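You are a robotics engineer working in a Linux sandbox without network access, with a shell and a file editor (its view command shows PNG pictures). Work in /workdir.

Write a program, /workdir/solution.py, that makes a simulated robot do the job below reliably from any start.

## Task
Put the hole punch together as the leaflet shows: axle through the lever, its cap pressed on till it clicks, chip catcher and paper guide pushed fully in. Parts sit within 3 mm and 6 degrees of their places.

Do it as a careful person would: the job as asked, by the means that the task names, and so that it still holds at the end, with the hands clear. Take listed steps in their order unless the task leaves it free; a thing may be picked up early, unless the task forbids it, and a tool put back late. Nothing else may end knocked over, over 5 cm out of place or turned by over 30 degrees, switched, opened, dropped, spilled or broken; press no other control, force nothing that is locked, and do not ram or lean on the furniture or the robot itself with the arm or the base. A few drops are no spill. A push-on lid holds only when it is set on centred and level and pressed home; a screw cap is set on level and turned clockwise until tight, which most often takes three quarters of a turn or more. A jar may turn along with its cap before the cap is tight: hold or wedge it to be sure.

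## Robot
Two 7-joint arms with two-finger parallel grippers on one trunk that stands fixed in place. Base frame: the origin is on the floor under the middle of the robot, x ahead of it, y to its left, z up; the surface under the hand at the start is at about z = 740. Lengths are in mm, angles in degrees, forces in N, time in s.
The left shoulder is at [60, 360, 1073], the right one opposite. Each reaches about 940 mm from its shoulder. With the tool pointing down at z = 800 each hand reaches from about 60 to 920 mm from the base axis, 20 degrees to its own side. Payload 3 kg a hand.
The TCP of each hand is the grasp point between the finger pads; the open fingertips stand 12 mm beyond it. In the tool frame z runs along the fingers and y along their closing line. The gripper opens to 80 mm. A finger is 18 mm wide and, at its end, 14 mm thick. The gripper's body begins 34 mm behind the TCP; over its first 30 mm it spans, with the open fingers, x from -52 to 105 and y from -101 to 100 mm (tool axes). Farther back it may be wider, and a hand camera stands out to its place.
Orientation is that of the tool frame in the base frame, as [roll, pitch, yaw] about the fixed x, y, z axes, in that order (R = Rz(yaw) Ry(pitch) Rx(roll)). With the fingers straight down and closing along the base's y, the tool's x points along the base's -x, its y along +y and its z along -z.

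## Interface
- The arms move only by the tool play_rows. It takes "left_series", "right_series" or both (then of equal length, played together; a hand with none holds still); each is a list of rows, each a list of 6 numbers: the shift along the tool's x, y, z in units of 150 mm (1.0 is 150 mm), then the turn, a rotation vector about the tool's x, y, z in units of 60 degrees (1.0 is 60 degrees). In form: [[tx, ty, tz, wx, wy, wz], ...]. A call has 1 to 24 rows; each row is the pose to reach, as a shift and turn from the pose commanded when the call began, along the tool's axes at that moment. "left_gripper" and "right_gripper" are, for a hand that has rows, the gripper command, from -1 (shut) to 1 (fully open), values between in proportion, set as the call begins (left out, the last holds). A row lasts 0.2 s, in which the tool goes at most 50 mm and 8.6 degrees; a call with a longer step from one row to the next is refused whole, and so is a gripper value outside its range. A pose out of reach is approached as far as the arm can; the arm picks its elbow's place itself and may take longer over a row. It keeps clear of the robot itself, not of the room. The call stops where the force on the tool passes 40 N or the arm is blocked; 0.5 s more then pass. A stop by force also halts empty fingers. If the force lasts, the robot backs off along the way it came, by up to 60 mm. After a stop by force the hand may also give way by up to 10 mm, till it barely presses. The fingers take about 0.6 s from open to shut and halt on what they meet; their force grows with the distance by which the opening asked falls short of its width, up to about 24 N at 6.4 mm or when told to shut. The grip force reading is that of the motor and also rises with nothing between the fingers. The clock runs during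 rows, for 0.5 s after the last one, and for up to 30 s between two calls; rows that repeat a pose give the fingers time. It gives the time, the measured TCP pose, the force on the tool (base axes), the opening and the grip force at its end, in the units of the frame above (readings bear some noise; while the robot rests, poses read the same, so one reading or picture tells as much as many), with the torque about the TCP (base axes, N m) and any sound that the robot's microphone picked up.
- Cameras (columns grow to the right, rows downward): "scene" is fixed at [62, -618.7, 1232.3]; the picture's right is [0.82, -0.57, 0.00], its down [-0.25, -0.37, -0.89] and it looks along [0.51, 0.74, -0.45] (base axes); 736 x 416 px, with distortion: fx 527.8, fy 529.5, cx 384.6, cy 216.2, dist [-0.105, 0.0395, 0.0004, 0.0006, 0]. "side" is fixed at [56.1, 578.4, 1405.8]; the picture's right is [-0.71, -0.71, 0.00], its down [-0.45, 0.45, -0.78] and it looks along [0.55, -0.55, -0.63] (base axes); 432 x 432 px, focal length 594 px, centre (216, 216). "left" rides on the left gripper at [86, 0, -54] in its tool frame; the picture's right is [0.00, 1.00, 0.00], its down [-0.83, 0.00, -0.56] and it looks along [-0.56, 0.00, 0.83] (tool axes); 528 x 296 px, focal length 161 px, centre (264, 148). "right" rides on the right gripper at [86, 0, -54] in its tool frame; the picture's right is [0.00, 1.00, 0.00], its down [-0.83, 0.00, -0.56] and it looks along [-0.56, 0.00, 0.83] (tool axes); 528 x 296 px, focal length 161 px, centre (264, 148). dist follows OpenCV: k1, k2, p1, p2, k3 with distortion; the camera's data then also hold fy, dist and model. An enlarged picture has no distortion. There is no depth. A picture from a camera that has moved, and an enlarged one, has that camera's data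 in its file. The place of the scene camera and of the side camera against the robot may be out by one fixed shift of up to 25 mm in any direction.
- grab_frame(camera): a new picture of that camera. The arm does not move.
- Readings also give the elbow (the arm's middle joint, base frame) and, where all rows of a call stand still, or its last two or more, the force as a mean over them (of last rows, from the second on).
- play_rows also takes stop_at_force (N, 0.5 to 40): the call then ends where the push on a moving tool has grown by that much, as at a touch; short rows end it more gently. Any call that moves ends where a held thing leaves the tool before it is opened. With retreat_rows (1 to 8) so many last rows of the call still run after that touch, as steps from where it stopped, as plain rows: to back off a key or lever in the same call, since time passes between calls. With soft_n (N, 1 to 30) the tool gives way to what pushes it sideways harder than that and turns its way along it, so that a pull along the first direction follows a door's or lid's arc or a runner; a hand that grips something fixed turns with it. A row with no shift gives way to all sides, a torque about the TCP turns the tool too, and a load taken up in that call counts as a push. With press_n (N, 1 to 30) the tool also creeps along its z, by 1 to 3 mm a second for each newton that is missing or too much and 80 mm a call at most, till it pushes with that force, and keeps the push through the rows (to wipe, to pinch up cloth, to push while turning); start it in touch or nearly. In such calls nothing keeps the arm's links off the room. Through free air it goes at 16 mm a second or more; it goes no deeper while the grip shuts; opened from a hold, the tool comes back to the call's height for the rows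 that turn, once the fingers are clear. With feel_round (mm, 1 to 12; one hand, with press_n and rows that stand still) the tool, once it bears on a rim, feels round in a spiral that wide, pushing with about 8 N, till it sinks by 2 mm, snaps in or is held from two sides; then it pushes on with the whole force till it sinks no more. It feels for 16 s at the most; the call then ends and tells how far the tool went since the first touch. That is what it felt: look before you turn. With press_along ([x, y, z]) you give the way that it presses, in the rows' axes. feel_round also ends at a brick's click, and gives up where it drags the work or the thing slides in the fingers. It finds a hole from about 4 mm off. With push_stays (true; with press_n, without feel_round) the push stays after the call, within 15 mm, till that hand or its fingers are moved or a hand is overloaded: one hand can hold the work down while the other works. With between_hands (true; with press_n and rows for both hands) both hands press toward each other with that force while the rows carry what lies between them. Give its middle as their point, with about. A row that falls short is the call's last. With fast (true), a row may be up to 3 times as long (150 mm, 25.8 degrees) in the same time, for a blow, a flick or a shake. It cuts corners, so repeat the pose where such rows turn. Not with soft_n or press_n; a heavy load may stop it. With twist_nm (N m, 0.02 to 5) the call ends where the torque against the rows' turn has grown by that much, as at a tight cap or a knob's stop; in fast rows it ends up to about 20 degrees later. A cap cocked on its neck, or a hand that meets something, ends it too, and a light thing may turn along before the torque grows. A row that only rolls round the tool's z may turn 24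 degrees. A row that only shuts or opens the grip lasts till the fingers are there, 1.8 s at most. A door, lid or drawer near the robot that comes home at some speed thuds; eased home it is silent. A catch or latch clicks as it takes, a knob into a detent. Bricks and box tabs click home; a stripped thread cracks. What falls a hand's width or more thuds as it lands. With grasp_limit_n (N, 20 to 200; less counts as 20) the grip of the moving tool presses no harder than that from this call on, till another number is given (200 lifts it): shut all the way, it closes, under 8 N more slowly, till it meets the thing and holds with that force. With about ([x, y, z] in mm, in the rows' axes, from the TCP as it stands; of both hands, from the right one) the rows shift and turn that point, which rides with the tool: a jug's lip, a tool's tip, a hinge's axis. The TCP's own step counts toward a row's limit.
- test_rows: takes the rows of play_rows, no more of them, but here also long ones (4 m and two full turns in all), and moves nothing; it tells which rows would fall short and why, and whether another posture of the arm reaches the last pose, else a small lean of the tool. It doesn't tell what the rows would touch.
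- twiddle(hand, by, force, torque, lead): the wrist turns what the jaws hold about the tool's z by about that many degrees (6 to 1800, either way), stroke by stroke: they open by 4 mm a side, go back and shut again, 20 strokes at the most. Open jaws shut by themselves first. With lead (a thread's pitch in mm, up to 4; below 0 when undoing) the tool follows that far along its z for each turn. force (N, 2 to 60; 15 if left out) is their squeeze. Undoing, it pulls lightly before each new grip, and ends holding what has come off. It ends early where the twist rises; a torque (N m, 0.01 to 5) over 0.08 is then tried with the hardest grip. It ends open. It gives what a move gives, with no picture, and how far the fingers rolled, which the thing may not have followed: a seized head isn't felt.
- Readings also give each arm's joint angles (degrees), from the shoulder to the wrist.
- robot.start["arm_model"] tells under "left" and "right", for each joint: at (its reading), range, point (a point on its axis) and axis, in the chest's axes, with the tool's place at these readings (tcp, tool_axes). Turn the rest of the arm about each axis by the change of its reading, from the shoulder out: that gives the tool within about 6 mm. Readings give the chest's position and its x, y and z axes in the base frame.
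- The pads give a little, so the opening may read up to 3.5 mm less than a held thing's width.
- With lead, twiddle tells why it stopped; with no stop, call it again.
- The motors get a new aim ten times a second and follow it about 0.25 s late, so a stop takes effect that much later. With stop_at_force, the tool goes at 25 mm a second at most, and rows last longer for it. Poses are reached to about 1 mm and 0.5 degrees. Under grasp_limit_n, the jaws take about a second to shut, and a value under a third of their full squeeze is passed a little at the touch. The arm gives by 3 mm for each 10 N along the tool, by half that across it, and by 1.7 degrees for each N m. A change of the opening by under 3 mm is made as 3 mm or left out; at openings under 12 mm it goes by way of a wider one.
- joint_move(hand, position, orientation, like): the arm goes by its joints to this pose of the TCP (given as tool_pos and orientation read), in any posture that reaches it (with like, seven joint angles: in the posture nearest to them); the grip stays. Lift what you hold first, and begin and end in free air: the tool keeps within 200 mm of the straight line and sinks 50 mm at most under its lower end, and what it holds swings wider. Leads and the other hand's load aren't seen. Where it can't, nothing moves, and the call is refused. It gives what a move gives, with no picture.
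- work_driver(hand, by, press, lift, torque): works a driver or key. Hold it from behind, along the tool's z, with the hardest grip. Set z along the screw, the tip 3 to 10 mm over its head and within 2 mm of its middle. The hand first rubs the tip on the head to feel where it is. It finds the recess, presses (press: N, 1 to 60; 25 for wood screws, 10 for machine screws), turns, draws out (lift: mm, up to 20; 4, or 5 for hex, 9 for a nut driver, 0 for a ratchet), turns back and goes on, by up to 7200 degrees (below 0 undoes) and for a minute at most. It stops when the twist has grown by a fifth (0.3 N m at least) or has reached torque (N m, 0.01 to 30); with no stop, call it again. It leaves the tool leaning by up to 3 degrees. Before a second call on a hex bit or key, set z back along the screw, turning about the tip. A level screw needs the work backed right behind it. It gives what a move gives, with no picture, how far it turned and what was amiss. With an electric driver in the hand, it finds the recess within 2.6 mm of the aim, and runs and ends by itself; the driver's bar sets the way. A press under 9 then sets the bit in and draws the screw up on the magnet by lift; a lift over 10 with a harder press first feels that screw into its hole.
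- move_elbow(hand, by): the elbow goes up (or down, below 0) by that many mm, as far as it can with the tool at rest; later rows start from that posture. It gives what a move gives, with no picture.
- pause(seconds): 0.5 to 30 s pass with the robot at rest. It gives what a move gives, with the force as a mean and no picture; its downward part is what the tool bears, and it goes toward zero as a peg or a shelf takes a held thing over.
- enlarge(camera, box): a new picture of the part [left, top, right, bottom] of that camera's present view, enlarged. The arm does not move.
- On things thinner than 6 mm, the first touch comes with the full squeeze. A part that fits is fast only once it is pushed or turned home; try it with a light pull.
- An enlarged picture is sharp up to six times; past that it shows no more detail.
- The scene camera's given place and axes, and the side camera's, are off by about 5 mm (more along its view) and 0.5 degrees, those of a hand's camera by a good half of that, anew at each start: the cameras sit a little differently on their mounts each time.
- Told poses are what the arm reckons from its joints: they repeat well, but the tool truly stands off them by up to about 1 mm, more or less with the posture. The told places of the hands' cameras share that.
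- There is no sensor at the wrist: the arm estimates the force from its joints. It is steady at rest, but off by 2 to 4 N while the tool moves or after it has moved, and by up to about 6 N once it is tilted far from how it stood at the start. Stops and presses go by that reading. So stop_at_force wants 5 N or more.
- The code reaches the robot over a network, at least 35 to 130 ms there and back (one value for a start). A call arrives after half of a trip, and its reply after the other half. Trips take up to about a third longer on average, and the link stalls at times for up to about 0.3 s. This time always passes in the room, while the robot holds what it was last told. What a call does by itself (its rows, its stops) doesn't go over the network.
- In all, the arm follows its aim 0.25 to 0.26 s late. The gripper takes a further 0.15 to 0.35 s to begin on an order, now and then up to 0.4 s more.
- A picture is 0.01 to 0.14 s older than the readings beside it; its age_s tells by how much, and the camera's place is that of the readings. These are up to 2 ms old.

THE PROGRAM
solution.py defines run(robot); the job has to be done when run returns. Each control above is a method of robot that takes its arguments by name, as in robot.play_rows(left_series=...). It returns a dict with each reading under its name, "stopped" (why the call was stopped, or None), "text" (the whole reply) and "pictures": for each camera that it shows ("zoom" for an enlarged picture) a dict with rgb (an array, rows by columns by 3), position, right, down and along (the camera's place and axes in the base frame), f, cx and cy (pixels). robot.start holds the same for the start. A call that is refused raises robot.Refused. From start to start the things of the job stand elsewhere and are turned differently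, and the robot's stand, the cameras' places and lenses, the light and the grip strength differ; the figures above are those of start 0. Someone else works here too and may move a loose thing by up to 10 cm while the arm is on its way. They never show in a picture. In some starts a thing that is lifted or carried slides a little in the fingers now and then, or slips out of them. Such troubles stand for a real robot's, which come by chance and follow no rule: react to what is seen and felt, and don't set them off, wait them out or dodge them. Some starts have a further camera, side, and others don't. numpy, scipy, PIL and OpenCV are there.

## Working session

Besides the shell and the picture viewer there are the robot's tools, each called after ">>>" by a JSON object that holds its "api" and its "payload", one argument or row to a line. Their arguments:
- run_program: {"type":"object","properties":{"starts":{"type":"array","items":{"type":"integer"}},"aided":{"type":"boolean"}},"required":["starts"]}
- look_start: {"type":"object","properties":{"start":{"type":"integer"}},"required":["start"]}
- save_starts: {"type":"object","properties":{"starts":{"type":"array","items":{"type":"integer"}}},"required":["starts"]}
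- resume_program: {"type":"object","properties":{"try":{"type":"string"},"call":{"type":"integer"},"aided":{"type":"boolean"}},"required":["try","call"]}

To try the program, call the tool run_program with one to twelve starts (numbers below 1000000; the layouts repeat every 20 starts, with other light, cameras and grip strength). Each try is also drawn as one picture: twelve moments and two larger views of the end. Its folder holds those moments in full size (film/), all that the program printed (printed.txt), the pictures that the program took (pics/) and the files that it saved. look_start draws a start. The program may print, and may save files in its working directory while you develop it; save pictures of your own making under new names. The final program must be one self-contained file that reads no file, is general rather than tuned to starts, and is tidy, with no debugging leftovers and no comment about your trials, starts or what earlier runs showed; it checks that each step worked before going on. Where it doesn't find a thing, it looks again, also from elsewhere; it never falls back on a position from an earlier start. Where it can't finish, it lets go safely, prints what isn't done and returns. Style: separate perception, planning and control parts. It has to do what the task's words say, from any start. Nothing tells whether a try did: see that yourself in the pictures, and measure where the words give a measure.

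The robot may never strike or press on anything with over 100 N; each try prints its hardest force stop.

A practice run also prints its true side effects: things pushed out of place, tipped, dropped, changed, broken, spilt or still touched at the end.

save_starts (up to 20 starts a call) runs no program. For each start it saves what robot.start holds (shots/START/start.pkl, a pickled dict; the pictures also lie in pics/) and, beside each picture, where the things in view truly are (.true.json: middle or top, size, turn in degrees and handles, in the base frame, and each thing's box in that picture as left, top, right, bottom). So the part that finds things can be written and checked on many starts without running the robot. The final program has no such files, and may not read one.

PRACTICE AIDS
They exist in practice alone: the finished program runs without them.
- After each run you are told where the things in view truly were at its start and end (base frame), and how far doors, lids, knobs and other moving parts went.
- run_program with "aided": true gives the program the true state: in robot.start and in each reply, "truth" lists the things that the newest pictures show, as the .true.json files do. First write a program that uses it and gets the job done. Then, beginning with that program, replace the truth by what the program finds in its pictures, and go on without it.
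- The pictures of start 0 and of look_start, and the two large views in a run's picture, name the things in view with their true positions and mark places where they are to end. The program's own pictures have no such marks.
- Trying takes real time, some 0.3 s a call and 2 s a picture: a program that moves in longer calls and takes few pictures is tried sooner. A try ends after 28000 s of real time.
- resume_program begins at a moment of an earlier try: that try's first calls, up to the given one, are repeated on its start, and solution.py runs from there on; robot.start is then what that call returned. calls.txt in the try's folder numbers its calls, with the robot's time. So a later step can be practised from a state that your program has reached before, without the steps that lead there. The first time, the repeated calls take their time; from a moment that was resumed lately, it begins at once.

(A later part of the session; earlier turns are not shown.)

```bash
cd /workdir/dev; cat src/30_kinematics.py src/32_clearance.py src/34_grasps.py src/36_routes.py
```

```text
# ======================================================================================================================
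# Planning: kinematics
# ======================================================================================================================

class Kinematics:
    """One arm's joints, worked for many postures at once."""

    EASY = np.array([0, 10, 0, 110, 0, 60, -45.0])
    PULL = np.array([0.4, 0, 1, 0, 0.6, 0.1, 0.05])
    ARM_BALLS = ((1, 2, 0.5, 75), (1, 2, 1, 75), (3, 4, 0, 75), (3, 4, 0.25, 70), (3, 4, 0.5, 65), (3, 4, 0.75, 65), (3, 4, 1, 70))
    HAND_BALLS = np.array([(0, 0, -215, 65), (0, 0, -140, 52), (-15, 0, -72, 48), (4, 62, -72, 55), (4, -62, -72, 55),
                           (92, 0, -68, 28), (0, 20, -12, 26), (0, -20, -12, 26)], float)
    RADII = np.r_[[ball[3] for ball in ARM_BALLS], HAND_BALLS[:, 3]]

    def __init__(self, start, hand):
        model = start["arm_model"][hand]
        chest = pose(start["chest position"], np.array(start["chest axes"], float).T)
        self.zero = np.array(model["at"], float)
        self.low, self.high = np.array(model["range"], float).T
        self.anchors = apply(chest, model["point"])
        self.axes = unit(np.array(model["axis"], float) @ chest[:3, :3].T)
        self.tool = chest @ pose(model["tcp"], Rotation.from_matrix(np.array(model["tool_axes"], float).T).as_matrix())

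    def forward(self, angles):
        """Tool poses, and the joints' anchor points and axes."""
        turns = np.radians(angles - self.zero)
        rotation, shift = np.tile(np.eye(3), (len(angles), 1, 1)), np.zeros((len(angles), 3))
        anchors, axes = [], []
        for anchor, axis, angle in zip(self.anchors, self.axes, turns.T):
            anchors.append(rotation @ anchor + shift)
            axes.append(rotation @ axis)
            cross = np.cross(np.eye(3), axis)
            rotation = rotation @ (np.eye(3) + np.sin(angle)[:, None, None] * cross
                                   + (1 - np.cos(angle))[:, None, None] * (cross @ cross))
            shift = anchors[-1] - rotation @ anchor
        tools = np.tile(np.eye(4), (len(angles), 1, 1))
        tools[:, :3, :3], tools[:, :3, 3] = rotation, shift
        return tools @ self.tool, np.stack(anchors, axis=1), np.stack(axes, axis=1)

    def balls(self, angles):
        """The centres of balls that enclose the arm and the hand."""
        tools, anchors, _ = self.forward(np.atleast_2d(angles))
        links = [anchors[:, a] + share * (anchors[:, b] - anchors[:, a]) for a, b, share, _ in self.ARM_BALLS]
        hand = self.HAND_BALLS[:, :3] @ tools[:, :3, :3].transpose(0, 2, 1) + tools[:, None, :3, 3]
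        return np.concatenate([np.stack(links, axis=1), hand], axis=1)

    def solve(self, targets, angles, rounds=26):
        """Postures for the target poses, found from the given ones, and whether each reaches its target."""
        angles = np.array(np.broadcast_to(angles, (len(targets), 7)), float)
        low, high = self.low + 4, self.high - 4
        for step in range(rounds + 1):
            tools, anchors, axes = self.forward(angles)
            twist = Rotation.from_matrix(targets[:, :3, :3] @ tools[:, :3, :3].transpose(0, 2, 1)).as_rotvec()
            error = np.hstack([(targets[:, :3, 3] - tools[:, :3, 3]) / 300, twist])
            if step == rounds:
                return angles, np.linalg.norm(error, axis=1) < 0.004
            jacobian = np.concatenate([np.cross(axes, tools[:, None, :3, 3] - anchors) / 300, axes], axis=2)
            crowding = np.maximum(low + 25 - angles, 0) - np.maximum(angles - high + 25, 0)
            wish = np.radians(0.12 * self.PULL * (self.EASY - angles) + 0.3 * crowding) * (step < rounds - 4)
            freedom = np.clip(np.minimum(angles - low, high - angles) / 8, 0.05, 1)[..., None]
            left = error - np.einsum("nj,njk->nk", wish, jacobian)
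            gram = jacobian.transpose(0, 2, 1) @ (jacobian * freedom) + 1e-3 * np.eye(6)
            change = wish + ((jacobian * freedom) @ np.linalg.solve(gram, left[..., None]))[..., 0]
            change *= np.minimum(1, 0.4 / np.maximum(np.abs(change).max(axis=1, keepdims=True), 1e-9))
            angles = np.clip(angles + np.degrees(change), low, high)

    def strain(self, angles):
        """How awkward postures are: near joint limits, stretched out, or with the elbow swung aside."""
        room = np.minimum(angles - self.low, self.high - angles)
        return (np.sum(np.maximum(1 - room / 25, 0) ** 2, axis=1) * 2 + np.maximum(1 - (angles[:, 3] - 27) / 25, 0) ** 2
                + (angles[:, 2] / 70) ** 2 + (angles[:, 4] / 130) ** 2)

    def postures(self, targets):
        """The easiest posture for each target, and its strain (infinite where it is out of reach)."""
        seeds = [self.EASY + (0, 0, 0, 0, bend, 0, roll) for bend, roll in ((0, -70), (0, 70), (90, -80), (-90, 80))]
        angles, reached = self.solve(np.tile(targets, (len(seeds), 1, 1)), np.repeat(seeds, len(targets), axis=0))
        strain = np.where(reached, self.strain(angles), np.inf).reshape(len(seeds), -1)
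        best = strain.argmin(axis=0), np.arange(len(targets))
        return angles.reshape(len(seeds), -1, 7)[best], strain[best]


# ======================================================================================================================
# Planning: clearance
# ======================================================================================================================

STILL = np.zeros((1, 3))


class Terrain:
    """The heights of everything on the table, also widened by several margins."""

    MARGINS = (1, 3, 7, 18)
    SIZE = np.array([1000, 1400])
    FINGER_COSTS = np.array([np.inf, 0.8, 0.25, 0, 0])
    PALM_COSTS = np.array([np.inf, np.inf, 0.8, 0.25, 0])
    PALM = np.vstack([SHAPES["palm"].skin(9.0), SHAPES["camera"].skin(7.0)])

    def __init__(self, scene, without=()):
        self.origin = np.round(scene.board[:2, 3] - self.SIZE / 2)
        self.heights = np.full(self.SIZE, scene.table, np.float32)
        np.maximum.at(self.heights, self.cells(scene.clutter), scene.clutter[:, 2])
        self.heights = cv2.dilate(self.heights, np.ones((15, 15)))
        for shape, place in scene.surroundings() + scene.solids(without):
            self.add(shape, place @ pose(-6 * X) if shape is SHAPES["leaflet"] else place)
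        discs = [cv2.getStructuringElement(cv2.MORPH_ELLIPSE, (2 * margin + 1,) * 2) for margin in self.MARGINS]
        self.widened = np.dstack([cv2.dilate(self.heights, disc) for disc in discs])

    def cells(self, points):
        return tuple(np.moveaxis(np.clip(points[..., :2] - self.origin + 0.5, 0, self.SIZE - 1).astype(int), -1, 0))

    def add(self, shape, place):
        for planes, rings in zip(shape.planes @ inverse(place), shape.rings):
            rows, columns = (slice(c.min(), c.max() + 1) for c in self.cells(apply(place, np.vstack(rings))))
            x, y = np.ogrid[rows, columns]
            a, b, c, d = np.unique(planes, axis=0).T[..., None, None]
            c = np.where(np.abs(c) < 1e-4, 1e-4, c)
            levels = -(a * (x + self.origin[0]) + b * (y + self.origin[1]) + d) / c
            top, bottom = np.where(c > 0, levels, np.inf).min(axis=0), np.where(c < 0, levels, -np.inf).max(axis=0)
            self.heights[rows, columns] = np.maximum(self.heights[rows, columns], np.where(top > bottom, top, 0))

    def room(self, points, shifts=STILL):
        """For each shift of the points, how many of the margins they keep from everything."""
        near = points[points[:, 2] + shifts[:, 2].min() < self.widened[self.cells(points)][:, -1]]
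        moved = near + shifts[:, None]
        return (moved[..., 2:] > self.widened[self.cells(moved)]).all(axis=1).sum(axis=1)

    def hand_costs(self, tool, opening, shifts=STILL):
        """How tight it is for the hand at each shift of a pose; infinite where it would touch."""
        fingers = apply(tool, fingers_shape(round(opening)).skin(5.0))
        return (self.FINGER_COSTS[self.room(fingers - 1.2 * Z, shifts)]
                + self.PALM_COSTS[self.room(apply(tool, self.PALM) - 4 * Z, shifts)])

    def flat_spots(self, radius, near, count):
        """Places with nothing round them within the radius, the nearest to a point first."""
        steps = cv2.morphologyEx(self.heights, cv2.MORPH_GRADIENT, np.ones((3, 3))) > 0.3
        free = cv2.distanceTransform((~steps).astype(np.uint8), cv2.DIST_L2, 5)[::10, ::10]
        spots = np.argwhere(free > radius) * 10 + self.origin
        for _ in range(count):
            spot = spots[np.linalg.norm(spots - near, axis=1).argmin()]
            yield np.r_[spot, self.heights[self.cells(spot)]]
            spots = spots[np.linalg.norm(spots - spot, axis=1) > 80]


def arm_gaps(arm, angles, other_angles, terrain):
    """For each posture, how far the arm keeps from the other arm and its forearm from the things on the table."""
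    balls, radii = arm.kinematics.balls(angles), Kinematics.RADII
    apart = np.linalg.norm(balls[:, :, None] - arm.other.kinematics.balls(other_angles), axis=3) - radii[:, None] - radii
    links = len(Kinematics.ARM_BALLS)
    rims = balls[:, :links, None] + radii[:links, None, None] * np.array([-Z, X - 0.5 * Z, Y - 0.5 * Z, -Y - 0.5 * Z])
    above = rims[..., 2] - terrain.widened[terrain.cells(rims)][..., -1]
    return np.minimum(apart.min(axis=(1, 2)), above.min(axis=(1, 2)))


def reach_costs(arm, tools, other_angles, terrain):
    """How awkward each tool pose is for the arm, with the other arm in the given posture."""
    angles, strain = arm.kinematics.postures(tools)
    gaps = arm_gaps(arm, angles, other_angles, terrain)
    leans = np.degrees(np.arccos(np.clip(-tools[:, 2, 2], -1, 1)))
    return strain + np.where(gaps < 12, np.inf, 3 * np.maximum(1 - gaps / 80, 0) ** 2) + 0.5 * (leans / 60) ** 2


# ======================================================================================================================
# Planning: grasps and transfers
# ======================================================================================================================

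# The lines on which the pads can bear, the best first: a frame at the line's middle whose y is the closing line, the
# line's length, and the part's width there.
GRIPS = {
    "spring": [(pose((9.75, 0, 0)), 19.5, 13.7), (pose((9.75, 0, 0)) @ turn(Z, 90), 10, 19.5)],
    "pin": [(pose((43.1, 0, 0)), 9.8, 15.7)],
    "lever": [(pose((x, 0, z)) @ turn(Y, -15), 18, width) for x, z, width in ((67, 8.7, 34), (82, 12.6, 34), (116, 22.4, 36.6))],
    "axle": [(pose((140.2, 0, 0)), 14.3, 17.9)],
    "cap": [(pose((8.4, 0, 0)), 16.8, 17.8)],
    "catcher": [(pose((123, 0, 14)), 15.8, 30.4)],
    "guide": [(pose((137.4, 0, 15)), 12.8, 21.4)],
}
SLACK = 11.0


class Seat:
    """Where a part belongs on the frame, and how it gets there.

    It is lined up at each of the `stages`, distances from home of which the first two leave it clear of the frame, and
    may be let go as far as `short` from home. `brace` is where the other hand's fingertips hold the frame against the
    push, and their opening.
    """

    def __init__(self, place, way, stages, hands=("left", "right"), short=0.0, brace=None, span=0.0):
        self.pose, self.way, self.stages, self.hands = place, way, stages, hands
        self.short, self.brace, self.span = short, brace, span

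    def mouth(self, side):
        """Where the part enters the frame; of a seat that spans the frame, the end on this side."""
        return self.before(self.stages[1])[:3, 3] + side * self.span * (Y - Z / 3)

    def before(self, distance):
        return shifted(self.pose, -distance * self.way)


SEATS = {
    "spring": [Seat(pose((15, y, 44.6)) @ UPRIGHT, -Z, (20, 8)) for y in (-40, 40)],
    "pin": [Seat(pose((15, y, 26.2)) @ UPRIGHT, -Z, (55, 43, 23)) for y in (-40, 40)],
    "lever": [Seat(pose((57, 0, 79.1)) @ turn(Z, 180), -Z, (44, 32, 11), span=50)],
    "axle": [Seat(pose((57, 72, 79.1)) @ turn(Z, -90), Y, (150, 138, 117), ("right",), 0, ((57, 61, 79), 18))],
    "cap": [Seat(pose((57, 61.5, 79.1)) @ turn(Z, 90), -Y, (27, 15), ("left",), 0, ((57, -75.3, 79), 0))],
    "catcher": [Seat(pose((15, 54.2, 4.4)) @ turn(Z, -90), Y, (132, 120, 101), ("right",), 45, ((6, 61, 15), 16))],
    "guide": [Seat(pose((-43.4, -18, 4.4)) @ turn(Z, 90), -Y, (96, 84, 65), ("left",), 0, ((-45, -61, 15), 16))],
}


class Grasps:
    """Grasps of a part that differ only by a shift: a tool pose in the part's frame, the shifts, and their costs.

    The shallow ones pinch a small round part above its middle, which does for getting it out of a tight place.
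    """

    SHIFTS = np.array([(x, 0, z) for x in range(-6, 11, 2) for z in range(16)], float)
    SHALLOW = SHIFTS[:, 2] > 10

    def __init__(self, kind, rank, angle, yaw):
        line, length, self.width = GRIPS[kind][rank]
        self.tool = line @ turn(Y, angle) @ hand_pose((0, 0, 0), yaw)
        self.shifts = self.SHIFTS * (1, 1, 1 if abs(angle) <= 90 else -1) @ line[:3, :3].T
        back, shifts = inverse(self.tool), (self.shifts @ self.tool[:3, :3])[:, None]
        contact = apply(back @ line, np.outer(np.linspace(-0.5, 0.5, 21) * length, X)) - shifts
        inset = np.min([9 - np.abs(contact[..., 0]), 12 - contact[..., 2], contact[..., 2] + 7], axis=0)
        bearing = np.clip(inset / 4, 0, 1).mean(axis=1) * length
        self.costs = np.where(bearing > 2.5, 8 / np.maximum(bearing, 1), np.inf) - 0.01 * inset.max(axis=1) + 0.6 * rank
        pinches = self.costs[self.SHIFTS[:, 2] == 8][:, None] + 4 + np.arange(5)
        self.costs[self.SHALLOW] = pinches.ravel() if kind in SMALL and abs(angle) < 15 else np.inf
        skin = apply(back, SHAPES[kind].skin(7.0))
        for shape, margin in ((fingers_shape(round(self.width + 6)), 1), (SHAPES["palm"], 4), (SHAPES["camera"], 4)):
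            near = skin[shape.distance(skin) < 20]
            if len(near):
                self.costs[shape.distance((near - shifts).reshape(-1, 3)).reshape(len(shifts), -1).min(axis=1) < margin] = np.inf


@functools.cache
def grasps_of(kind):
    angles = np.arange(-90, 91, 11.25) if kind in ROUND else np.arange(-180, 180, 15)
    families = [Grasps(kind, rank, angle, yaw) for rank in range(len(GRIPS[kind])) for angle in angles for yaw in (0, 180)]
    return [family for family in families if np.isfinite(family.costs).any()]


def equivalents(kind, place):
    """The poses in which a part would look the same."""
    places = [levelled(kind, place) @ turn(X, spin) for spin in range(0, 360, 18)] if kind in ROUND else [place]
    return places + [p @ pose((19.5, 0, 0)) @ turn(Z, 180) for p in places] * (kind == "spring")


def rate_holds(arm, terrain, kind, places):
    """For every grasp, the cost of holding the part at the best of these places, and which place that is."""
    families = grasps_of(kind)
    table = np.full((len(places), len(families), len(Grasps.SHIFTS)), np.inf)
    least = np.full(len(families), np.inf)
    tools = np.array(places)[:, None] @ np.array([family.tool for family in families])
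    chosen = np.argwhere((tools[..., 2, 2] < -0.35) & (np.abs(tools[..., 2, 1]) < 0.4))
    if len(chosen):
        candidates = tools[tuple(chosen.T)]
        costs = reach_costs(arm, candidates, arm.other.parked, terrain) + 2 * np.abs(candidates[:, 2, 1])
        for (i, j), cost in zip(chosen[costs.argsort()], np.sort(costs)):
            if cost < least[j] + 0.1:
                usable = np.isfinite(families[j].costs)
                shifts = families[j].shifts[usable] @ places[i][:3, :3].T
                table[i, j, usable] = cost + terrain.hand_costs(tools[i, j], families[j].width + SLACK, shifts)
                least[j] = table[:, j].min()
    return table.min(axis=0), table.argmin(axis=0)


class Transfer:
    """An arm's best way of taking a part from one of its equivalent poses to one of several others."""

    def __init__(self, arm, kind, origins, goals, takes, gives):
        families = grasps_of(kind)
        costs = np.array([family.costs for family in families]) + takes[0] + gives[0]
        best = np.unravel_index(costs.argmin(), costs.shape)
        family = families[best[0]]
        self.arm, self.cost, self.width = arm, costs[best], family.width
        self.seat, self.short = None, 0.0
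        self.grasp = shifted(family.tool, family.shifts[best[1]])
        self.origin, self.goal = origins[takes[1][best]], goals[gives[1][best]]


def resting_poses(scene, terrain, kind):
    """Free places at which a part can be put down to be gripped anew."""
    shape = SHAPES[kind]
    postures = [turn(Z, heading) for heading in range(0, 360, 45)] + [UPRIGHT] * (kind in ("spring", "cap"))
    for spot in terrain.flat_spots(shape.extent + 30, scene.board[:2, 3] * (1, 0.5) - (130, 0), 3):
        for posture in postures:
            yield scene.settle(kind, pose(spot) @ posture @ pose(-shape.middle), 10 * (kind in ("pin", "axle", "lever")))


def plan_transfer(scene, arms, thing, seats):
    """How to take a part to a free seat, or else to a place from which it can go there next."""
    kind, terrain = thing.kind, Terrain(scene, [thing])
    origins = equivalents(kind, thing.pose)
    takes = {arm: rate_holds(arm, terrain, kind, origins) for arm in arms}
    endings = []
    for seat, arm in itertools.product(seats, arms):
        for short in {seat.short, seat.short / 2, 0} if arm.hand in seat.hands else ():
            goals = equivalents(kind, scene.frame @ seat.before(short))
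            costs, which = rate_holds(arm, terrain, kind, goals)
            endings.append((arm, goals, (np.where(Grasps.SHALLOW, np.inf, costs + short / 100), which), seat, short))

    def onward(places, holds):
        plans = [Transfer(arm, kind, places, goals, holds[arm], gives) for arm, goals, gives, _, _ in endings]
        for plan, ending in zip(plans, endings):
            plan.seat, plan.short = ending[3:]
        return min(plans, key=lambda plan: plan.cost)

    best = onward(origins, takes)
    least = best.cost - 2.5
    for place in resting_poses(scene, terrain, kind) if best.cost > 5 else ():
        places = equivalents(kind, place)
        holds = {arm: rate_holds(arm, terrain, kind, places) for arm in arms}
        first = min((Transfer(arm, kind, origins, places, takes[arm], holds[arm]) for arm in arms), key=lambda plan: plan.cost)
        cost = 0.5 * first.cost + onward(places, holds).cost
        if cost < least:
            best, least = first, cost
    return best if np.isfinite(best.cost) else None


def plan_rest(scene, arm, kind, origin):
    """The tool pose at which an arm can best put down what it holds: at a free place, or where it came from."""
    terrain = Terrain(scene)
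    places = [alike for place in (origin, *resting_poses(scene, terrain, kind)) for alike in equivalents(kind, place)]
    tools = np.array(places) @ inverse(arm.load.pose)
    tools = tools[tools[:, 2, 2] < min(-0.35, tools[:, 2, 2].min() + 0.1)]
    costs = reach_costs(arm, tools, arm.other.parked, terrain) + 2 * np.abs(tools[:, 2, 1])
    costs += np.minimum([terrain.hand_costs(tool, arm.opening + SLACK)[0] for tool in tools], 10)
    return tools[costs.argmin()]


def tool_for(kind, grip, goal, tool):
    """The tool pose that brings a part, held at `grip`, to a goal; a round part spins as little as can be from `tool`."""
    if kind in ROUND:
        held = tool @ grip
        swing = turn(np.cross(held[:3, 0], goal[:3, 0]), angle_between(held[:3, 0], goal[:3, 0]))
        goal = pose(goal[:3, 3], swing[:3, :3] @ held[:3, :3])
    return goal @ inverse(grip)


# ======================================================================================================================
# Planning: viewpoints, pushes and routes
# ======================================================================================================================

def plan_view(arm, terrain, focus, subjects, blockers, taken, distances):
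    """The tool pose from which the arm's camera best sees the subjects, from a new direction.

    A subject is a shape, its pose, and how far beyond its edge nearest to the focus the others count. `taken` are earlier camera places.
    """
    tools = []
    for yaw, elevation, distance in itertools.product(range(0, 360, 20), (20, 35, 50, 65, 82), distances):
        tool = hand_pose((0, 0, 0), yaw, 48 - elevation)
        tools.append(shifted(tool, focus - apply(tool @ MOUNT, distance * unit((0, -0.14, 1)))))
    costs = 0.6 * reach_costs(arm, np.array(tools), arm.other.angles, terrain)
    for i in np.flatnonzero(np.isfinite(costs)):
        eye = apply(tools[i], MOUNT[:3, 3])
        costs[i] += terrain.hand_costs(shifted(tools[i], -15 * Z), arm.opening)[0] + 0.6 * np.log(np.linalg.norm(eye - focus))
        costs[i] -= sum(0.8 * np.log(0.1 + np.sin(np.radians(angle_between(eye - focus, old - focus))) ** 2) for old in taken)
        for shape, place, radius in subjects if np.isfinite(costs[i]) else ():
            apart = np.linalg.norm(apply(place, shape.points) - focus, axis=1)
            near = np.flatnonzero(apart < apart.min() + radius)
            near, local = near[::len(near) // 90 + 1], apply(inverse(place), eye)
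            points = shape.edge_points(local, near)
            seen = ~shape.hides(points, local) & ~hidden(apply(place, points), eye, blockers, shape)
            costs[i] -= np.log(0.01 + np.mean(seen * np.linalg.norm(np.cross(shape.tangents[near], unit(points - local)), axis=1)))
    return tools[costs.argmin()] if np.isfinite(costs.min()) else None


def plan_touch(arm, terrain, point, direction, opening, other_angles):
    """The tool pose whose fingertips bear on a point of an upright face, pushing along a level direction."""
    heading = np.degrees(np.arctan2(direction[1], direction[0]))
    tools = []
    for tilt, side, rise in itertools.product((20, 30, 40, 50, 60), (1, -1), (0, 3)):
        tool = hand_pose((0, 0, 0), heading + 90 - 90 * side, side * tilt)
        tools.append(shifted(tool, point + rise * Z - apply(tool, (-9 * side, 0, 12))))
    costs = reach_costs(arm, np.array(tools), other_angles, terrain) + np.tile([0, 0.3], len(tools) // 2)
    costs += [terrain.hand_costs(shifted(tool, -4 * direction), opening)[0] for tool in tools]
    return tools[costs.argmin()] if np.isfinite(costs.min()) else None


def plan_route(arm, terrain, target):
    """Poses that lead to the target: up, across at the least height that is clear, and down; and the last posture."""
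    goal = arm.kinematics.postures(target[None])[0][0]
    (lean, yaw), (last_lean, last_yaw) = lean_and_yaw(arm.tool), lean_and_yaw(target)
    swung = [lean_and_yaw(tool)[1] for tool in arm.kinematics.forward(np.linspace(arm.angles, goal, 12))[0]]
    last_yaw += 360 * round((np.unwrap([yaw] + swung, period=360)[-1] - last_yaw) / 360)
    start, end = arm.tool[:3, 3], target[:3, 3]
    count = int(max(np.linalg.norm(end - start) / (34 if arm.load else 45), (abs(last_yaw - yaw) + np.linalg.norm(last_lean - lean)) / 7)) + 2
    shares = np.linspace(0, 1, count)
    turns = [nudge(np.r_[0, 0, 0, lean + t * (last_lean - lean)]) @ hand_pose((0, 0, 0), yaw + t * (last_yaw - yaw)) for t in shares]
    outline = [terrain.PALM, fingers_shape(round(arm.opening)).skin(5.0)]
    if arm.load:
        outline.append(apply(arm.load.pose, arm.load.shape.skin(7.0)))
    outline = np.vstack(outline)
    for height in np.arange(min(start[2], end[2]), 1250, 20):
        first, last = np.maximum(start, (-np.inf, -np.inf, height)), np.maximum(end, (-np.inf, -np.inf, height))
        across_poses = [shifted(rotation, first + t * (last - first)) for rotation, t in zip(turns, shares)]
        if any(terrain.room(apply(tool, outline) - 10 * Z)[0] < len(terrain.MARGINS) for tool in across_poses):
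            continue
        poses = between(arm.tool, across_poses[0], 30) + across_poses[1:] + between(across_poses[-1], target, 30)
        angles, reached = arm.kinematics.solve(np.array(poses), np.linspace(arm.angles, goal, len(poses)), 25)
        if reached.mean() > 0.85 and arm_gaps(arm, angles, arm.other.angles, terrain).min() > 0:
            return poses, goal
    return None, goal
```

```bash
cd /workdir/dev; cat src/21_camera.py src/22_scene.py src/24_search.py
```

```text
# ======================================================================================================================
# Perception: the hand cameras
# ======================================================================================================================

MOUNT = pose((86, 0, -54), np.column_stack([Y, (-0.8273, 0, -0.5618), (-0.5618, 0, 0.8273)]))
WIDE_FOCAL, WIDE_SIZE = 161.0, np.array([528, 296])


def pad_outline():
    """The clean edges of the dark pad on a finger, with y counted from its gripping face."""
    shape = Shape(0.8, detail=10.0)
    shape.line((8.66, 2, 8.46), (8.66, 7.5, 8.46))
    shape.line((8.66, 9.3, -6.1), (8.66, 9.3, 7.5))
    shape.line((8.66, 3, -6.6), (8.66, 7.5, -6.6))
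    shape.line((6.66, 8.08, -6.6), (-7.66, 8.08, -6.6))
    shape.line((-8.66, 1.5, -6.6), (-8.66, 7, -6.6))
    return shape.finish()


def fit_mount(shots):
    """The camera's true pose on the tool, from (view, opening) pairs that show the finger pads."""
    pad = pad_outline()

    def arrange(six):
        back = inverse(MOUNT @ nudge(six))
        return [(view, pad, back @ pose((0, side * opening / 2, 0), np.diag([1.0, side, 1.0])))
                for view, opening in shots for side in (1, -1)]

    sideways = np.arange(-9, 9.1, 0.5)
    shifts = np.array(list(itertools.product(sideways, sideways, np.arange(-12, 12.1, 2))))
    middle, contrast = pad.points.mean(axis=0), 0
    for view, _, relative in arrange(np.zeros(6)):
        brightness = cv2.GaussianBlur(view.smooth.mean(axis=2), (0, 0), 2)
        for scale, sign in ((1.15, 1), (0.85, -1)):
            ring = apply(relative, middle + scale * (pad.points[::2] - middle))
            contrast += sign * sample(brightness, view.pixels(ring - shifts[:, None])).mean(axis=1)
    start = np.r_[shifts[contrast.argmax()], 0, 0, 0]
    six = fit_edges(arrange, (2.5, 2.5, 4, 0.17, 0.17, 0.17), (1.9, 1.3, 0.8, 0.55, 0.5), start)
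    return MOUNT @ nudge(six)


def stitch(pictures):
    """One large picture from enlargements of the same view, with their exposures matched."""
    corners = -np.array([(p["cx"], p["cy"]) for p in pictures])
    first = corners.min(axis=0)
    corners = np.round(corners - first).astype(int)
    height, width = np.shape(pictures[0]["rgb"])[:2]
    ramp = np.outer(*(np.minimum(np.minimum(np.arange(n), np.arange(n)[::-1]) + 1, 40) for n in (height, width)))
    total = np.zeros((*(corners.max(axis=0)[::-1] + (height, width)), 4), np.float32)
    for picture, (u, v) in zip(pictures, corners):
        patch, rgb = total[v:v + height, u:u + width], np.asarray(picture["rgb"], np.float32)
        shared = patch[..., 3] > 0
        if shared.any():
            rgb = rgb * np.median((patch[shared, :3] / patch[shared, 3:] + 1) / (rgb[shared] + 1), axis=0)
        patch += np.dstack([rgb, np.ones((height, width))]) * ramp[..., None]
    return dict(pictures[0], rgb=total[..., :3] / np.maximum(total[..., 3:], 1e-6), cx=-first[0], cy=-first[1])


# ======================================================================================================================
# Perception: what is known of the scene
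# ======================================================================================================================

KIT = {"lever": 1, "catcher": 1, "guide": 1, "axle": 1, "pin": 2, "cap": 1, "spring": 2}
ROUND = ("spring", "pin", "axle", "cap")
SMALL = ("spring", "pin", "cap")
BALANCE = {"lever": 30, "catcher": 85, "guide": 85, "axle": 93, "pin": 35, "cap": 9, "spring": 9.75}
UPRIGHT = turn(Y, -90)
TABLE_HEIGHT = 740.0


class Thing:
    """A part of the kit; once it is fitted, it has a `seat` on the frame and is `short` of home by so much."""

    def __init__(self, kind, place):
        self.kind, self.pose, self.shape = kind, place, SHAPES[kind]
        self.evidence = self.share = self.short = 0.0
        self.seat = None

    @property
    def middle(self):
        return apply(self.pose, self.shape.middle)

    def overlaps(self, other):
        return any(np.mean(a.shape.distance(apply(inverse(a.pose) @ b.pose, b.shape.skin())) < 2.5) > 0.3
                   for a, b in ((self, other), (other, self)))


def levelled(kind, place):
    """A round part's pose, spun about its axis so that its y is horizontal."""
    if kind not in ROUND:
        return place
    side, top = across(place[:3, 0])
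    return pose(place[:3, 3], np.column_stack([place[:3, 0], side, top]))


def flattened(place, height):
    """The pose of something that stands flat at a height."""
    return pose((*place[:2, 3], height)) @ turn(Z, np.degrees(np.arctan2(place[1, 0], place[0, 0])))


class Scene:
    """The board, the frame, the parts and the things that stand about them."""

    def __init__(self):
        self.board = self.frame = self.leaflet = None
        self.clutter = np.zeros((0, 3))
        self.things, self.mistakes = [], []

    @property
    def table(self):
        return self.board[2, 3] - BOARD_THICKNESS

    def move_frame(self, place):
        self.frame = flattened(place, self.board[2, 3])
        for thing in self.things:
            if thing.seat is not None:
                thing.pose = self.frame @ thing.seat.before(thing.short)

    def loose(self, kind):
        return [thing for thing in self.things if thing.kind == kind and thing.seat is None]

    def fitted(self, kind):
        return [thing for thing in self.things if thing.kind == kind and thing.seat is not None]

    def solids(self, without=()):
        """Shapes and poses of the frame and the parts."""
        return [(SHAPES["frame"], self.frame)] + [(t.shape, t.pose) for t in self.things if t not in without]

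    def surroundings(self):
        return [(SHAPES["board"], self.board)] + [(SHAPES["leaflet"], self.leaflet)] * (self.leaflet is not None)

    def ground(self, points, inset=0.0):
        """The height of the table, board or frame under each point."""
        heights = [SHAPES[kind].heights(apply(inverse(place), points), inset) + place[2, 3]
                   for kind, place in (("board", self.board), ("frame", self.frame))]
        return np.maximum(np.max(heights, axis=0), self.table)

    def settle(self, kind, place, tipping=24):
        """The pose in which a part comes to rest if it is let down from this one and may tip by so much."""
        balance = pose(BALANCE[kind] * X)
        poses = [place @ balance @ turn(Y, pitch) @ inverse(balance) for pitch in np.arange(-tipping, tipping + 1, 2.0)]
        points = np.array([apply(p, SHAPES[kind].skin(7.0)) for p in poses])
        hover = (points[..., 2] - self.ground(points.reshape(-1, 3), 1.5).reshape(len(poses), -1)).min(axis=1)
        return shifted(poses[hover.argmax()], -hover.max() * Z)

    def snap(self, kind, place):
        """A small part's pose, put right where it is nearly upright or nearly at rest on the ground."""
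        if kind not in SMALL:
            return place
        middle, upright = SHAPES[kind].middle, abs(place[2, 0]) > 0.95
        if upright:
            place = pose(apply(place, middle)) @ turn(Y, -90 * np.sign(place[2, 0])) @ pose(-middle)
        settled = self.settle(kind, levelled(kind, place), 0 if upright else 6)
        return settled if np.linalg.norm(apply(settled, middle) - apply(place, middle)) < 3.5 else place


# ======================================================================================================================
# Perception: finding things
# ======================================================================================================================

TINTS = {"lever": "red", "pin": "gold", "cap": "black", "spring": "grey", "axle": "grey", "catcher": "grey", "guide": "grey"}
RADII = {"spring": 6, "cap": 5, "pin": 14}
RESTS = {"axle": pose((104.5, -102, 18.3)) @ turn(Z, -90), "cap": pose((-21, -263, 13.9)) @ turn(Z, 90)}


class TopView:
    """A view laid out flat on a horizontal plane, with x along its columns and y along its rows."""

    def __init__(self, view, low, high, level, cell=1.0):
        self.view, self.level, self.cell = view, level, cell
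        x, y = np.meshgrid(np.arange(low[0], high[0], cell), np.arange(low[1], high[1], cell))
        self.points = np.dstack([x, y, np.full(x.shape, level)])
        self.pixels = view.project(self.points)
        self.valid = view.holds(self.pixels, 6)
        self.wanted = np.ones(x.shape, bool)
        self.rgb = sample(view.smooth, self.pixels)

    def mask(self, name):
        return (tint(name, self.rgb / self.view.grey) & self.valid).astype(np.float32)

    def cover(self, solids, border=2):
        """Takes the cells that these solids hide out of the search."""
        hidden = np.zeros(self.valid.shape, np.uint8)
        for shape, place in solids:
            for rings in shape.rings:
                corners, eye = apply(place, np.vstack(rings)), self.view.camera[:3, 3]
                flat = eye + (corners - eye) * (eye[2] - self.level) / np.maximum(eye[2] - corners[:, 2:], 10)
                cells = (flat - self.points[0, 0])[:, :2] / self.cell
                cv2.fillConvexPoly(hidden, cv2.convexHull(cells.astype(np.int32)), 1)
        self.valid = self.valid & ~cv2.dilate(hidden, np.ones((2 * border + 1,) * 2)).astype(bool)

    def peaks(self, scores, count, apart):
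        """The cells with the highest scores, each well away from the better ones."""
        scores = np.where(self.valid & self.wanted, scores, 0).astype(np.float32)
        for _ in range(count):
            cell = np.unravel_index(scores.argmax(), scores.shape)
            if scores[cell] <= 0:
                return
            yield cell
            cv2.circle(scores, cell[::-1], apart, 0, -1)

    def match(self, shape, colour, count):
        """The places of its middle, and the headings, at which a level shape's outline and colour fit best."""
        eye = shape.middle + 5000 * Z
        points = shape.edge_points(eye)
        seen = (np.abs(shape.tangents[:, 2]) < 0.5) & ~shape.hides(points, eye)
        spots = (points[seen] - shape.middle) @ (1, 1j, 0) / 2
        doubled = -(shape.tangents[seen, :2] @ (1, 1j)) ** 2
        field = edge_field(sample((self.view.matte if shape.shiny else self.view).smooth, self.pixels)) * self.valid * cv2.dilate(self.mask(colour), np.ones((5, 5)))
        field = cv2.GaussianBlur(np.dstack([field.real, field.imag]), (0, 0), 1.3)[::2, ::2]
        half, headings, scores = int(shape.extent / 2) + 2, np.arange(0, 360, 4), []
        for spin in np.exp(1j * np.radians(headings)):
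            kernel = np.zeros((2 * half + 1,) * 2, np.complex64)
            cells = np.round(spots * spin)
            kernel[cells.imag.astype(int) + half, cells.real.astype(int) + half] = doubled * spin ** 2
            scores.append(cv2.filter2D(field[..., 0], -1, kernel.real, borderType=cv2.BORDER_CONSTANT)
                          + cv2.filter2D(field[..., 1], -1, kernel.imag, borderType=cv2.BORDER_CONSTANT))
        best = np.kron(np.max(scores, axis=0), np.ones((2, 2)))[:self.valid.shape[0], :self.valid.shape[1]]
        return [(self.points[i, j], headings[np.argmax([s[i // 2, j // 2] for s in scores])])
                for i, j in self.peaks(best, count, 40)]

    def blobs(self, weights, size, count, least):
        """The middles of the strongest blobs."""
        density = cv2.GaussianBlur((weights * self.valid).astype(np.float32), (0, 0), size / 4)
        return [self.points[cell] for cell in self.peaks(density - least, count, int(size))]


def postures_of(kind):
    """The rotations in which a small round part may rest."""
    lying = [turn(Z, heading) for heading in range(0, 180 if kind == "spring" else 360, 10 if kind == "pin" else 15)]
    return lying + [UPRIGHT] + [inverse(UPRIGHT)] * (kind != "spring")


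def guesses(kind, top):
    """Rough places of a kind of part: where its middle is seen, and the rotations worth trying there."""
    mask = top.mask(TINTS[kind])
    if kind == "pin":
        spots = top.blobs(mask, 40, 2, 0.12)
    elif kind == "cap":
        spots = top.blobs(mask - 1.5 * cv2.blur(mask, (45, 45)), 22, 2, 0.2)
    elif kind == "spring":
        shade = top.rgb.mean(axis=2) / top.view.grey.mean()
        spots = top.blobs(np.minimum(np.abs(cv2.GaussianBlur(shade, (0, 0), 2.0) - shade), 0.25) * mask, 20, 4, 0.025)
    else:
        return [(spot, [turn(Z, heading + more) for more in (-1.5, 0, 1.5, 178.5, 180, 181.5)])
                for spot, heading in top.match(SHAPES[kind], TINTS[kind], 2)]
    return [(spot, postures_of(kind)) for spot in spots]


def rest_along(scene, kind, eye, spot, rotation, tipping):
    """The resting pose of a part whose middle lies on the ray from the eye through the spot."""
    shape, middle = SHAPES[kind], spot
    for _ in range(2):
        place = pose(middle) @ rotation @ pose(-shape.middle)
        if kind == "pin" and rotation[2, 0] > 0.9:
            place = shifted(place, (scene.board[2, 3] - place[2, 3]) * Z)
        else:
            place = scene.settle(kind, place, tipping)
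        settled = apply(place, shape.middle)
        middle = eye + (spot - eye) * (settled[2] - eye[2]) / (spot[2] - eye[2])
    return shifted(place, middle - settled)


def slide_onto(view, kind, place, radius):
    """Moves a pose across the view to where the picture bears it out best; also returns the evidence."""
    outline = Outline(view, SHAPES[kind], inverse(view.camera) @ place)
    evidence, _, shift = outline.slide(radius, TINTS.get(kind))
    return shifted(place, view.camera[:3, :2] @ shift / outline.scale), evidence


def appraise(views, kind, place):
    """A part at this pose, with the evidence for it in all views and the share of its outline in the best."""
    slides = [Outline(view, SHAPES[kind], inverse(view.camera) @ place).slide(1.0, TINTS.get(kind)) for view in views]
    thing = Thing(kind, levelled(kind, place))
    thing.evidence, thing.share = sum(slide[0] for slide in slides), max(slides, key=lambda slide: slide[0])[1]
    return thing


def identify(scene, kind, views, spot, rotations, radius):
    """The best fit of a resting part round a spot of the first view."""
    view, shape, eye = views[0], SHAPES[kind], views[0].camera[:3, 3]
    tries = []
    for rotation, tipping in itertools.product(rotations, (24,) if kind in SMALL else (24, 0)):
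        place, evidence = slide_onto(view, kind, rest_along(scene, kind, eye, spot, rotation, tipping), radius)
        tries.append((place, rotation, evidence + sum(slide_onto(other, kind, place, 3)[1] for other in views[1:])))
    found = []
    for (place, rotation, _), tipping in itertools.product(sorted(tries, key=lambda item: -item[2])[:3], (24, 0)):
        place = rest_along(scene, kind, eye, apply(place, shape.middle), rotation, tipping)
        body = Body(shape, slide_onto(view, kind, place, 4)[0], (3, 3, 0.7, 2, 2, 6))
        found.append(appraise(refine(views, [body], (3, 2, 1.5, 1, 0.7), view.station), kind, body.pose))
    return max(found, key=lambda thing: thing.evidence)


def recognise(scene, thing, views):
    """The best fit of a part in close views: near the pose that it is thought to have, or at rest in another."""
    kind, views = thing.kind, sorted(views, key=lambda view: view.camera[2, 2])
    body = Body(thing.shape, thing.pose, (3, 3, 2, 3, 3, 4))
    body.search(views, (4.5, 4.5, 3, 0, 0, 3), np.full(6, 1.5), 1.5)
    tracked = appraise(refine(views, [body], (3, 2, 1.5, 1, 0.7), views[0].station), kind, body.pose)
    rotations = postures_of(kind) if kind in SMALL else [flattened(shifted(thing.pose, -thing.pose[:3, 3]), 0) @ turn(Z, more) for more in (0, 180)]
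    return max(tracked, identify(scene, kind, views, thing.middle, rotations, 8), key=lambda found: found.evidence)


def top_view(scene, view, low, high, level):
    """A top view in which what is known to stand on the table is left out of the search."""
    top = TopView(view, low, high, level)
    on_frame = int(level > scene.frame[2, 3] + 20)
    top.cover(scene.solids()[on_frame:] + scene.surroundings()[1:])
    return top


def find_parts(scene, views):
    """Replaces the scene's loose parts by those that the views show best."""
    scene.things = [thing for thing in scene.things if thing.seat is not None]
    for view in views:
        view.blockers = list(view.blockers) + scene.solids()
    tops = []
    for view in views:
        eye, middle = view.camera[:3, 3], scene.board[:3, 3]
        top = top_view(scene, view, (middle[0] - 390, eye[1] - 330), (middle[0] + 200, eye[1] + 330), middle[2] + 6)
        top.wanted = (top.points[..., 1] - middle[1]) * np.sign(eye[1] - middle[1]) > -25
        tops.append(top)
    for kind in KIT:
        add_parts(scene, kind, tops)
        for top in tops:
            top.cover([(thing.shape, thing.pose) for thing in scene.loose(kind)])


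def add_parts(scene, kind, tops, least_share=CHANCE):
    """Looks for a kind of part in top views, and keeps as many of the best finds as the kit has."""
    wanted, found = KIT[kind] - len(scene.fitted(kind)), scene.loose(kind)
    for top in tops * (wanted > 0):
        found += [identify(scene, kind, [top.view], spot, rotations, RADII.get(kind, 18)) for spot, rotations in guesses(kind, top)]
        if kind in RESTS:
            place, _ = slide_onto(top.view, kind, scene.board @ RESTS[kind], 4)
            found.append(appraise([top.view], kind, place))
    scene.things = [thing for thing in scene.things if thing not in found]
    for thing in sorted(found, key=lambda thing: -thing.evidence):
        others = [other for other in scene.things + scene.mistakes if other.kind == kind]
        if thing.share > least_share and len(scene.loose(kind)) < wanted and not any(map(thing.overlaps, others)):
            scene.things.append(thing)


def hiding_places(scene):
    """Spots to search when a part is not seen from above: round the frame, on it, and then all over the table."""
    near = apply(scene.frame, [(110, 25, 0), (110, -25, 0), (-25, 10, 21), (-25, -10, 21), (20, 95, 0), (20, -95, 0)])
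    far = apply(scene.board, [(x, y, 0) for x in (-110, 70, -290) for y in (0, -180, 180, -360, 360)])
    return np.vstack([near, far])


def blue_spot(views, height):
    """Roughly where the frame is, going by its colour."""
    spots = []
    for view in views:
        eye = view.camera[:3, 3]
        top = TopView(view, eye[:2] - (350, 600), eye[:2] + 600, height + 35, 5.0)
        spots += [(cv2.GaussianBlur(top.mask("blue"), (0, 0), 10), top)]
    density, top = max(spots, key=lambda item: item[0].max())
    cell = np.unravel_index(density.argmax(), density.shape)
    return top.points[cell] - 35 * Z if density[cell] > 0.2 else None


def find_frame(views, spot, fitted=()):
    """The frame's pose, from a rough place and with any heading; the fitted parts hide some of it."""
    bodies = [Body(SHAPES["frame"], pose(spot) @ turn(Z, yaw), (5, 5, 0.5, 0.1, 0.1, 3)) for yaw in range(-180, 180, 12)]
    body = max(bodies, key=lambda body: body.search(views, (45, 45, 0, 0, 0, 4), (5, 5, 1, 1, 1, 4), 4))
    views = [copy.copy(view) for view in views]
    for view in views:
        view.blockers = list(view.blockers) + [(thing.shape, body.pose @ thing.seat.pose) for thing in fitted]
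    body.search(views, (6, 6, 0, 0, 0, 4), (1.5, 1.5, 1, 1, 1, 1), 1.5)
    return body.pose if body.share(refine(views, [body], (3, 2, 1.5, 1))) > 0.22 else None


def find_board(views, frame):
    """The pose of the board on which the frame stands."""
    body = Body(SHAPES["board"], flattened(frame, frame[2, 3]), (3, 3, 0.05, 0.02, 0.02, 1))
    body.search(views, (70, 70, 0, 0, 0, 6), (5, 5, 1, 1, 1, 1.5), 4)
    refine(views, [body], (6, 4, 2, 1.5))
    return flattened(body.pose, frame[2, 3])


def ring_contrast(view, inner, outer, places):
    """For each pose, how much brighter the picture is at the inner points than at the outer ones."""
    brightness, total = cv2.GaussianBlur(np.log(view.smooth.mean(axis=2) + 10), (0, 0), 0.8), 0
    pixels = [view.project(np.einsum("nij,mj->nmi", places[:, :3, :3], ring) + places[:, None, :3, 3]) for ring in (inner, outer)]
    step = sample(brightness, pixels[0]) - sample(brightness, pixels[1])
    return (np.clip(step, -0.3, 0.3) * view.holds(pixels[0]) * view.holds(pixels[1])).sum(axis=1)


def find_leaflet(scene, views):
    """The pose of the bright card behind the board, if there is one."""
    shape = SHAPES["leaflet"]
    inward = np.cross(shape.tangents, shape.planes[0, 4, :3])
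    inward *= np.sign(np.sum(inward * (shape.points.mean(axis=0) - shape.points), axis=1))[:, None]
    place = scene.board @ pose((220, 0, -BOARD_THICKNESS))
    for width, steps in ((10, (8, 12, 3)), (3, (1.5, 2, 0.5))):
        grid = itertools.product(np.arange(-11, 12) * steps[0], np.arange(-12, 13) * steps[1], np.arange(-5, 6) * steps[2])
        places = np.array([place @ pose((x, y, 0)) @ turn(Z, yaw) for x, y, yaw in grid])
        contrast = sum(ring_contrast(view, shape.points + width * inward, shape.points - width * inward, places) for view in views)
        place = places[contrast.argmax()]
    return place if contrast.max() > 5 else None


def find_clutter(scene, views):
    """Points on the heap of cloth beside the board, taken to rise steeply from its rim."""
    points = [np.zeros((0, 3))]
    for view in views:
        eye = view.camera[:3, 3]
        top = TopView(view, eye[:2] - (350, 500), eye[:2] + 500, scene.table, 5.0)
        heap = cv2.morphologyEx(top.mask("teal").astype(np.uint8), cv2.MORPH_CLOSE, np.ones((3, 3)))
        inside = cv2.distanceTransform(cv2.morphologyEx(heap, cv2.MORPH_OPEN, np.ones((5, 5))), cv2.DIST_L2, 3) * top.cell
        chosen = (inside > 0) & (np.sign(top.points[..., 1] - scene.board[1, 3]) == np.sign(eye[1] - scene.board[1, 3]))
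        points.append(top.points[chosen] + np.outer(np.minimum(1.5 * inside[chosen], 150), Z))
    return np.vstack(points)
```

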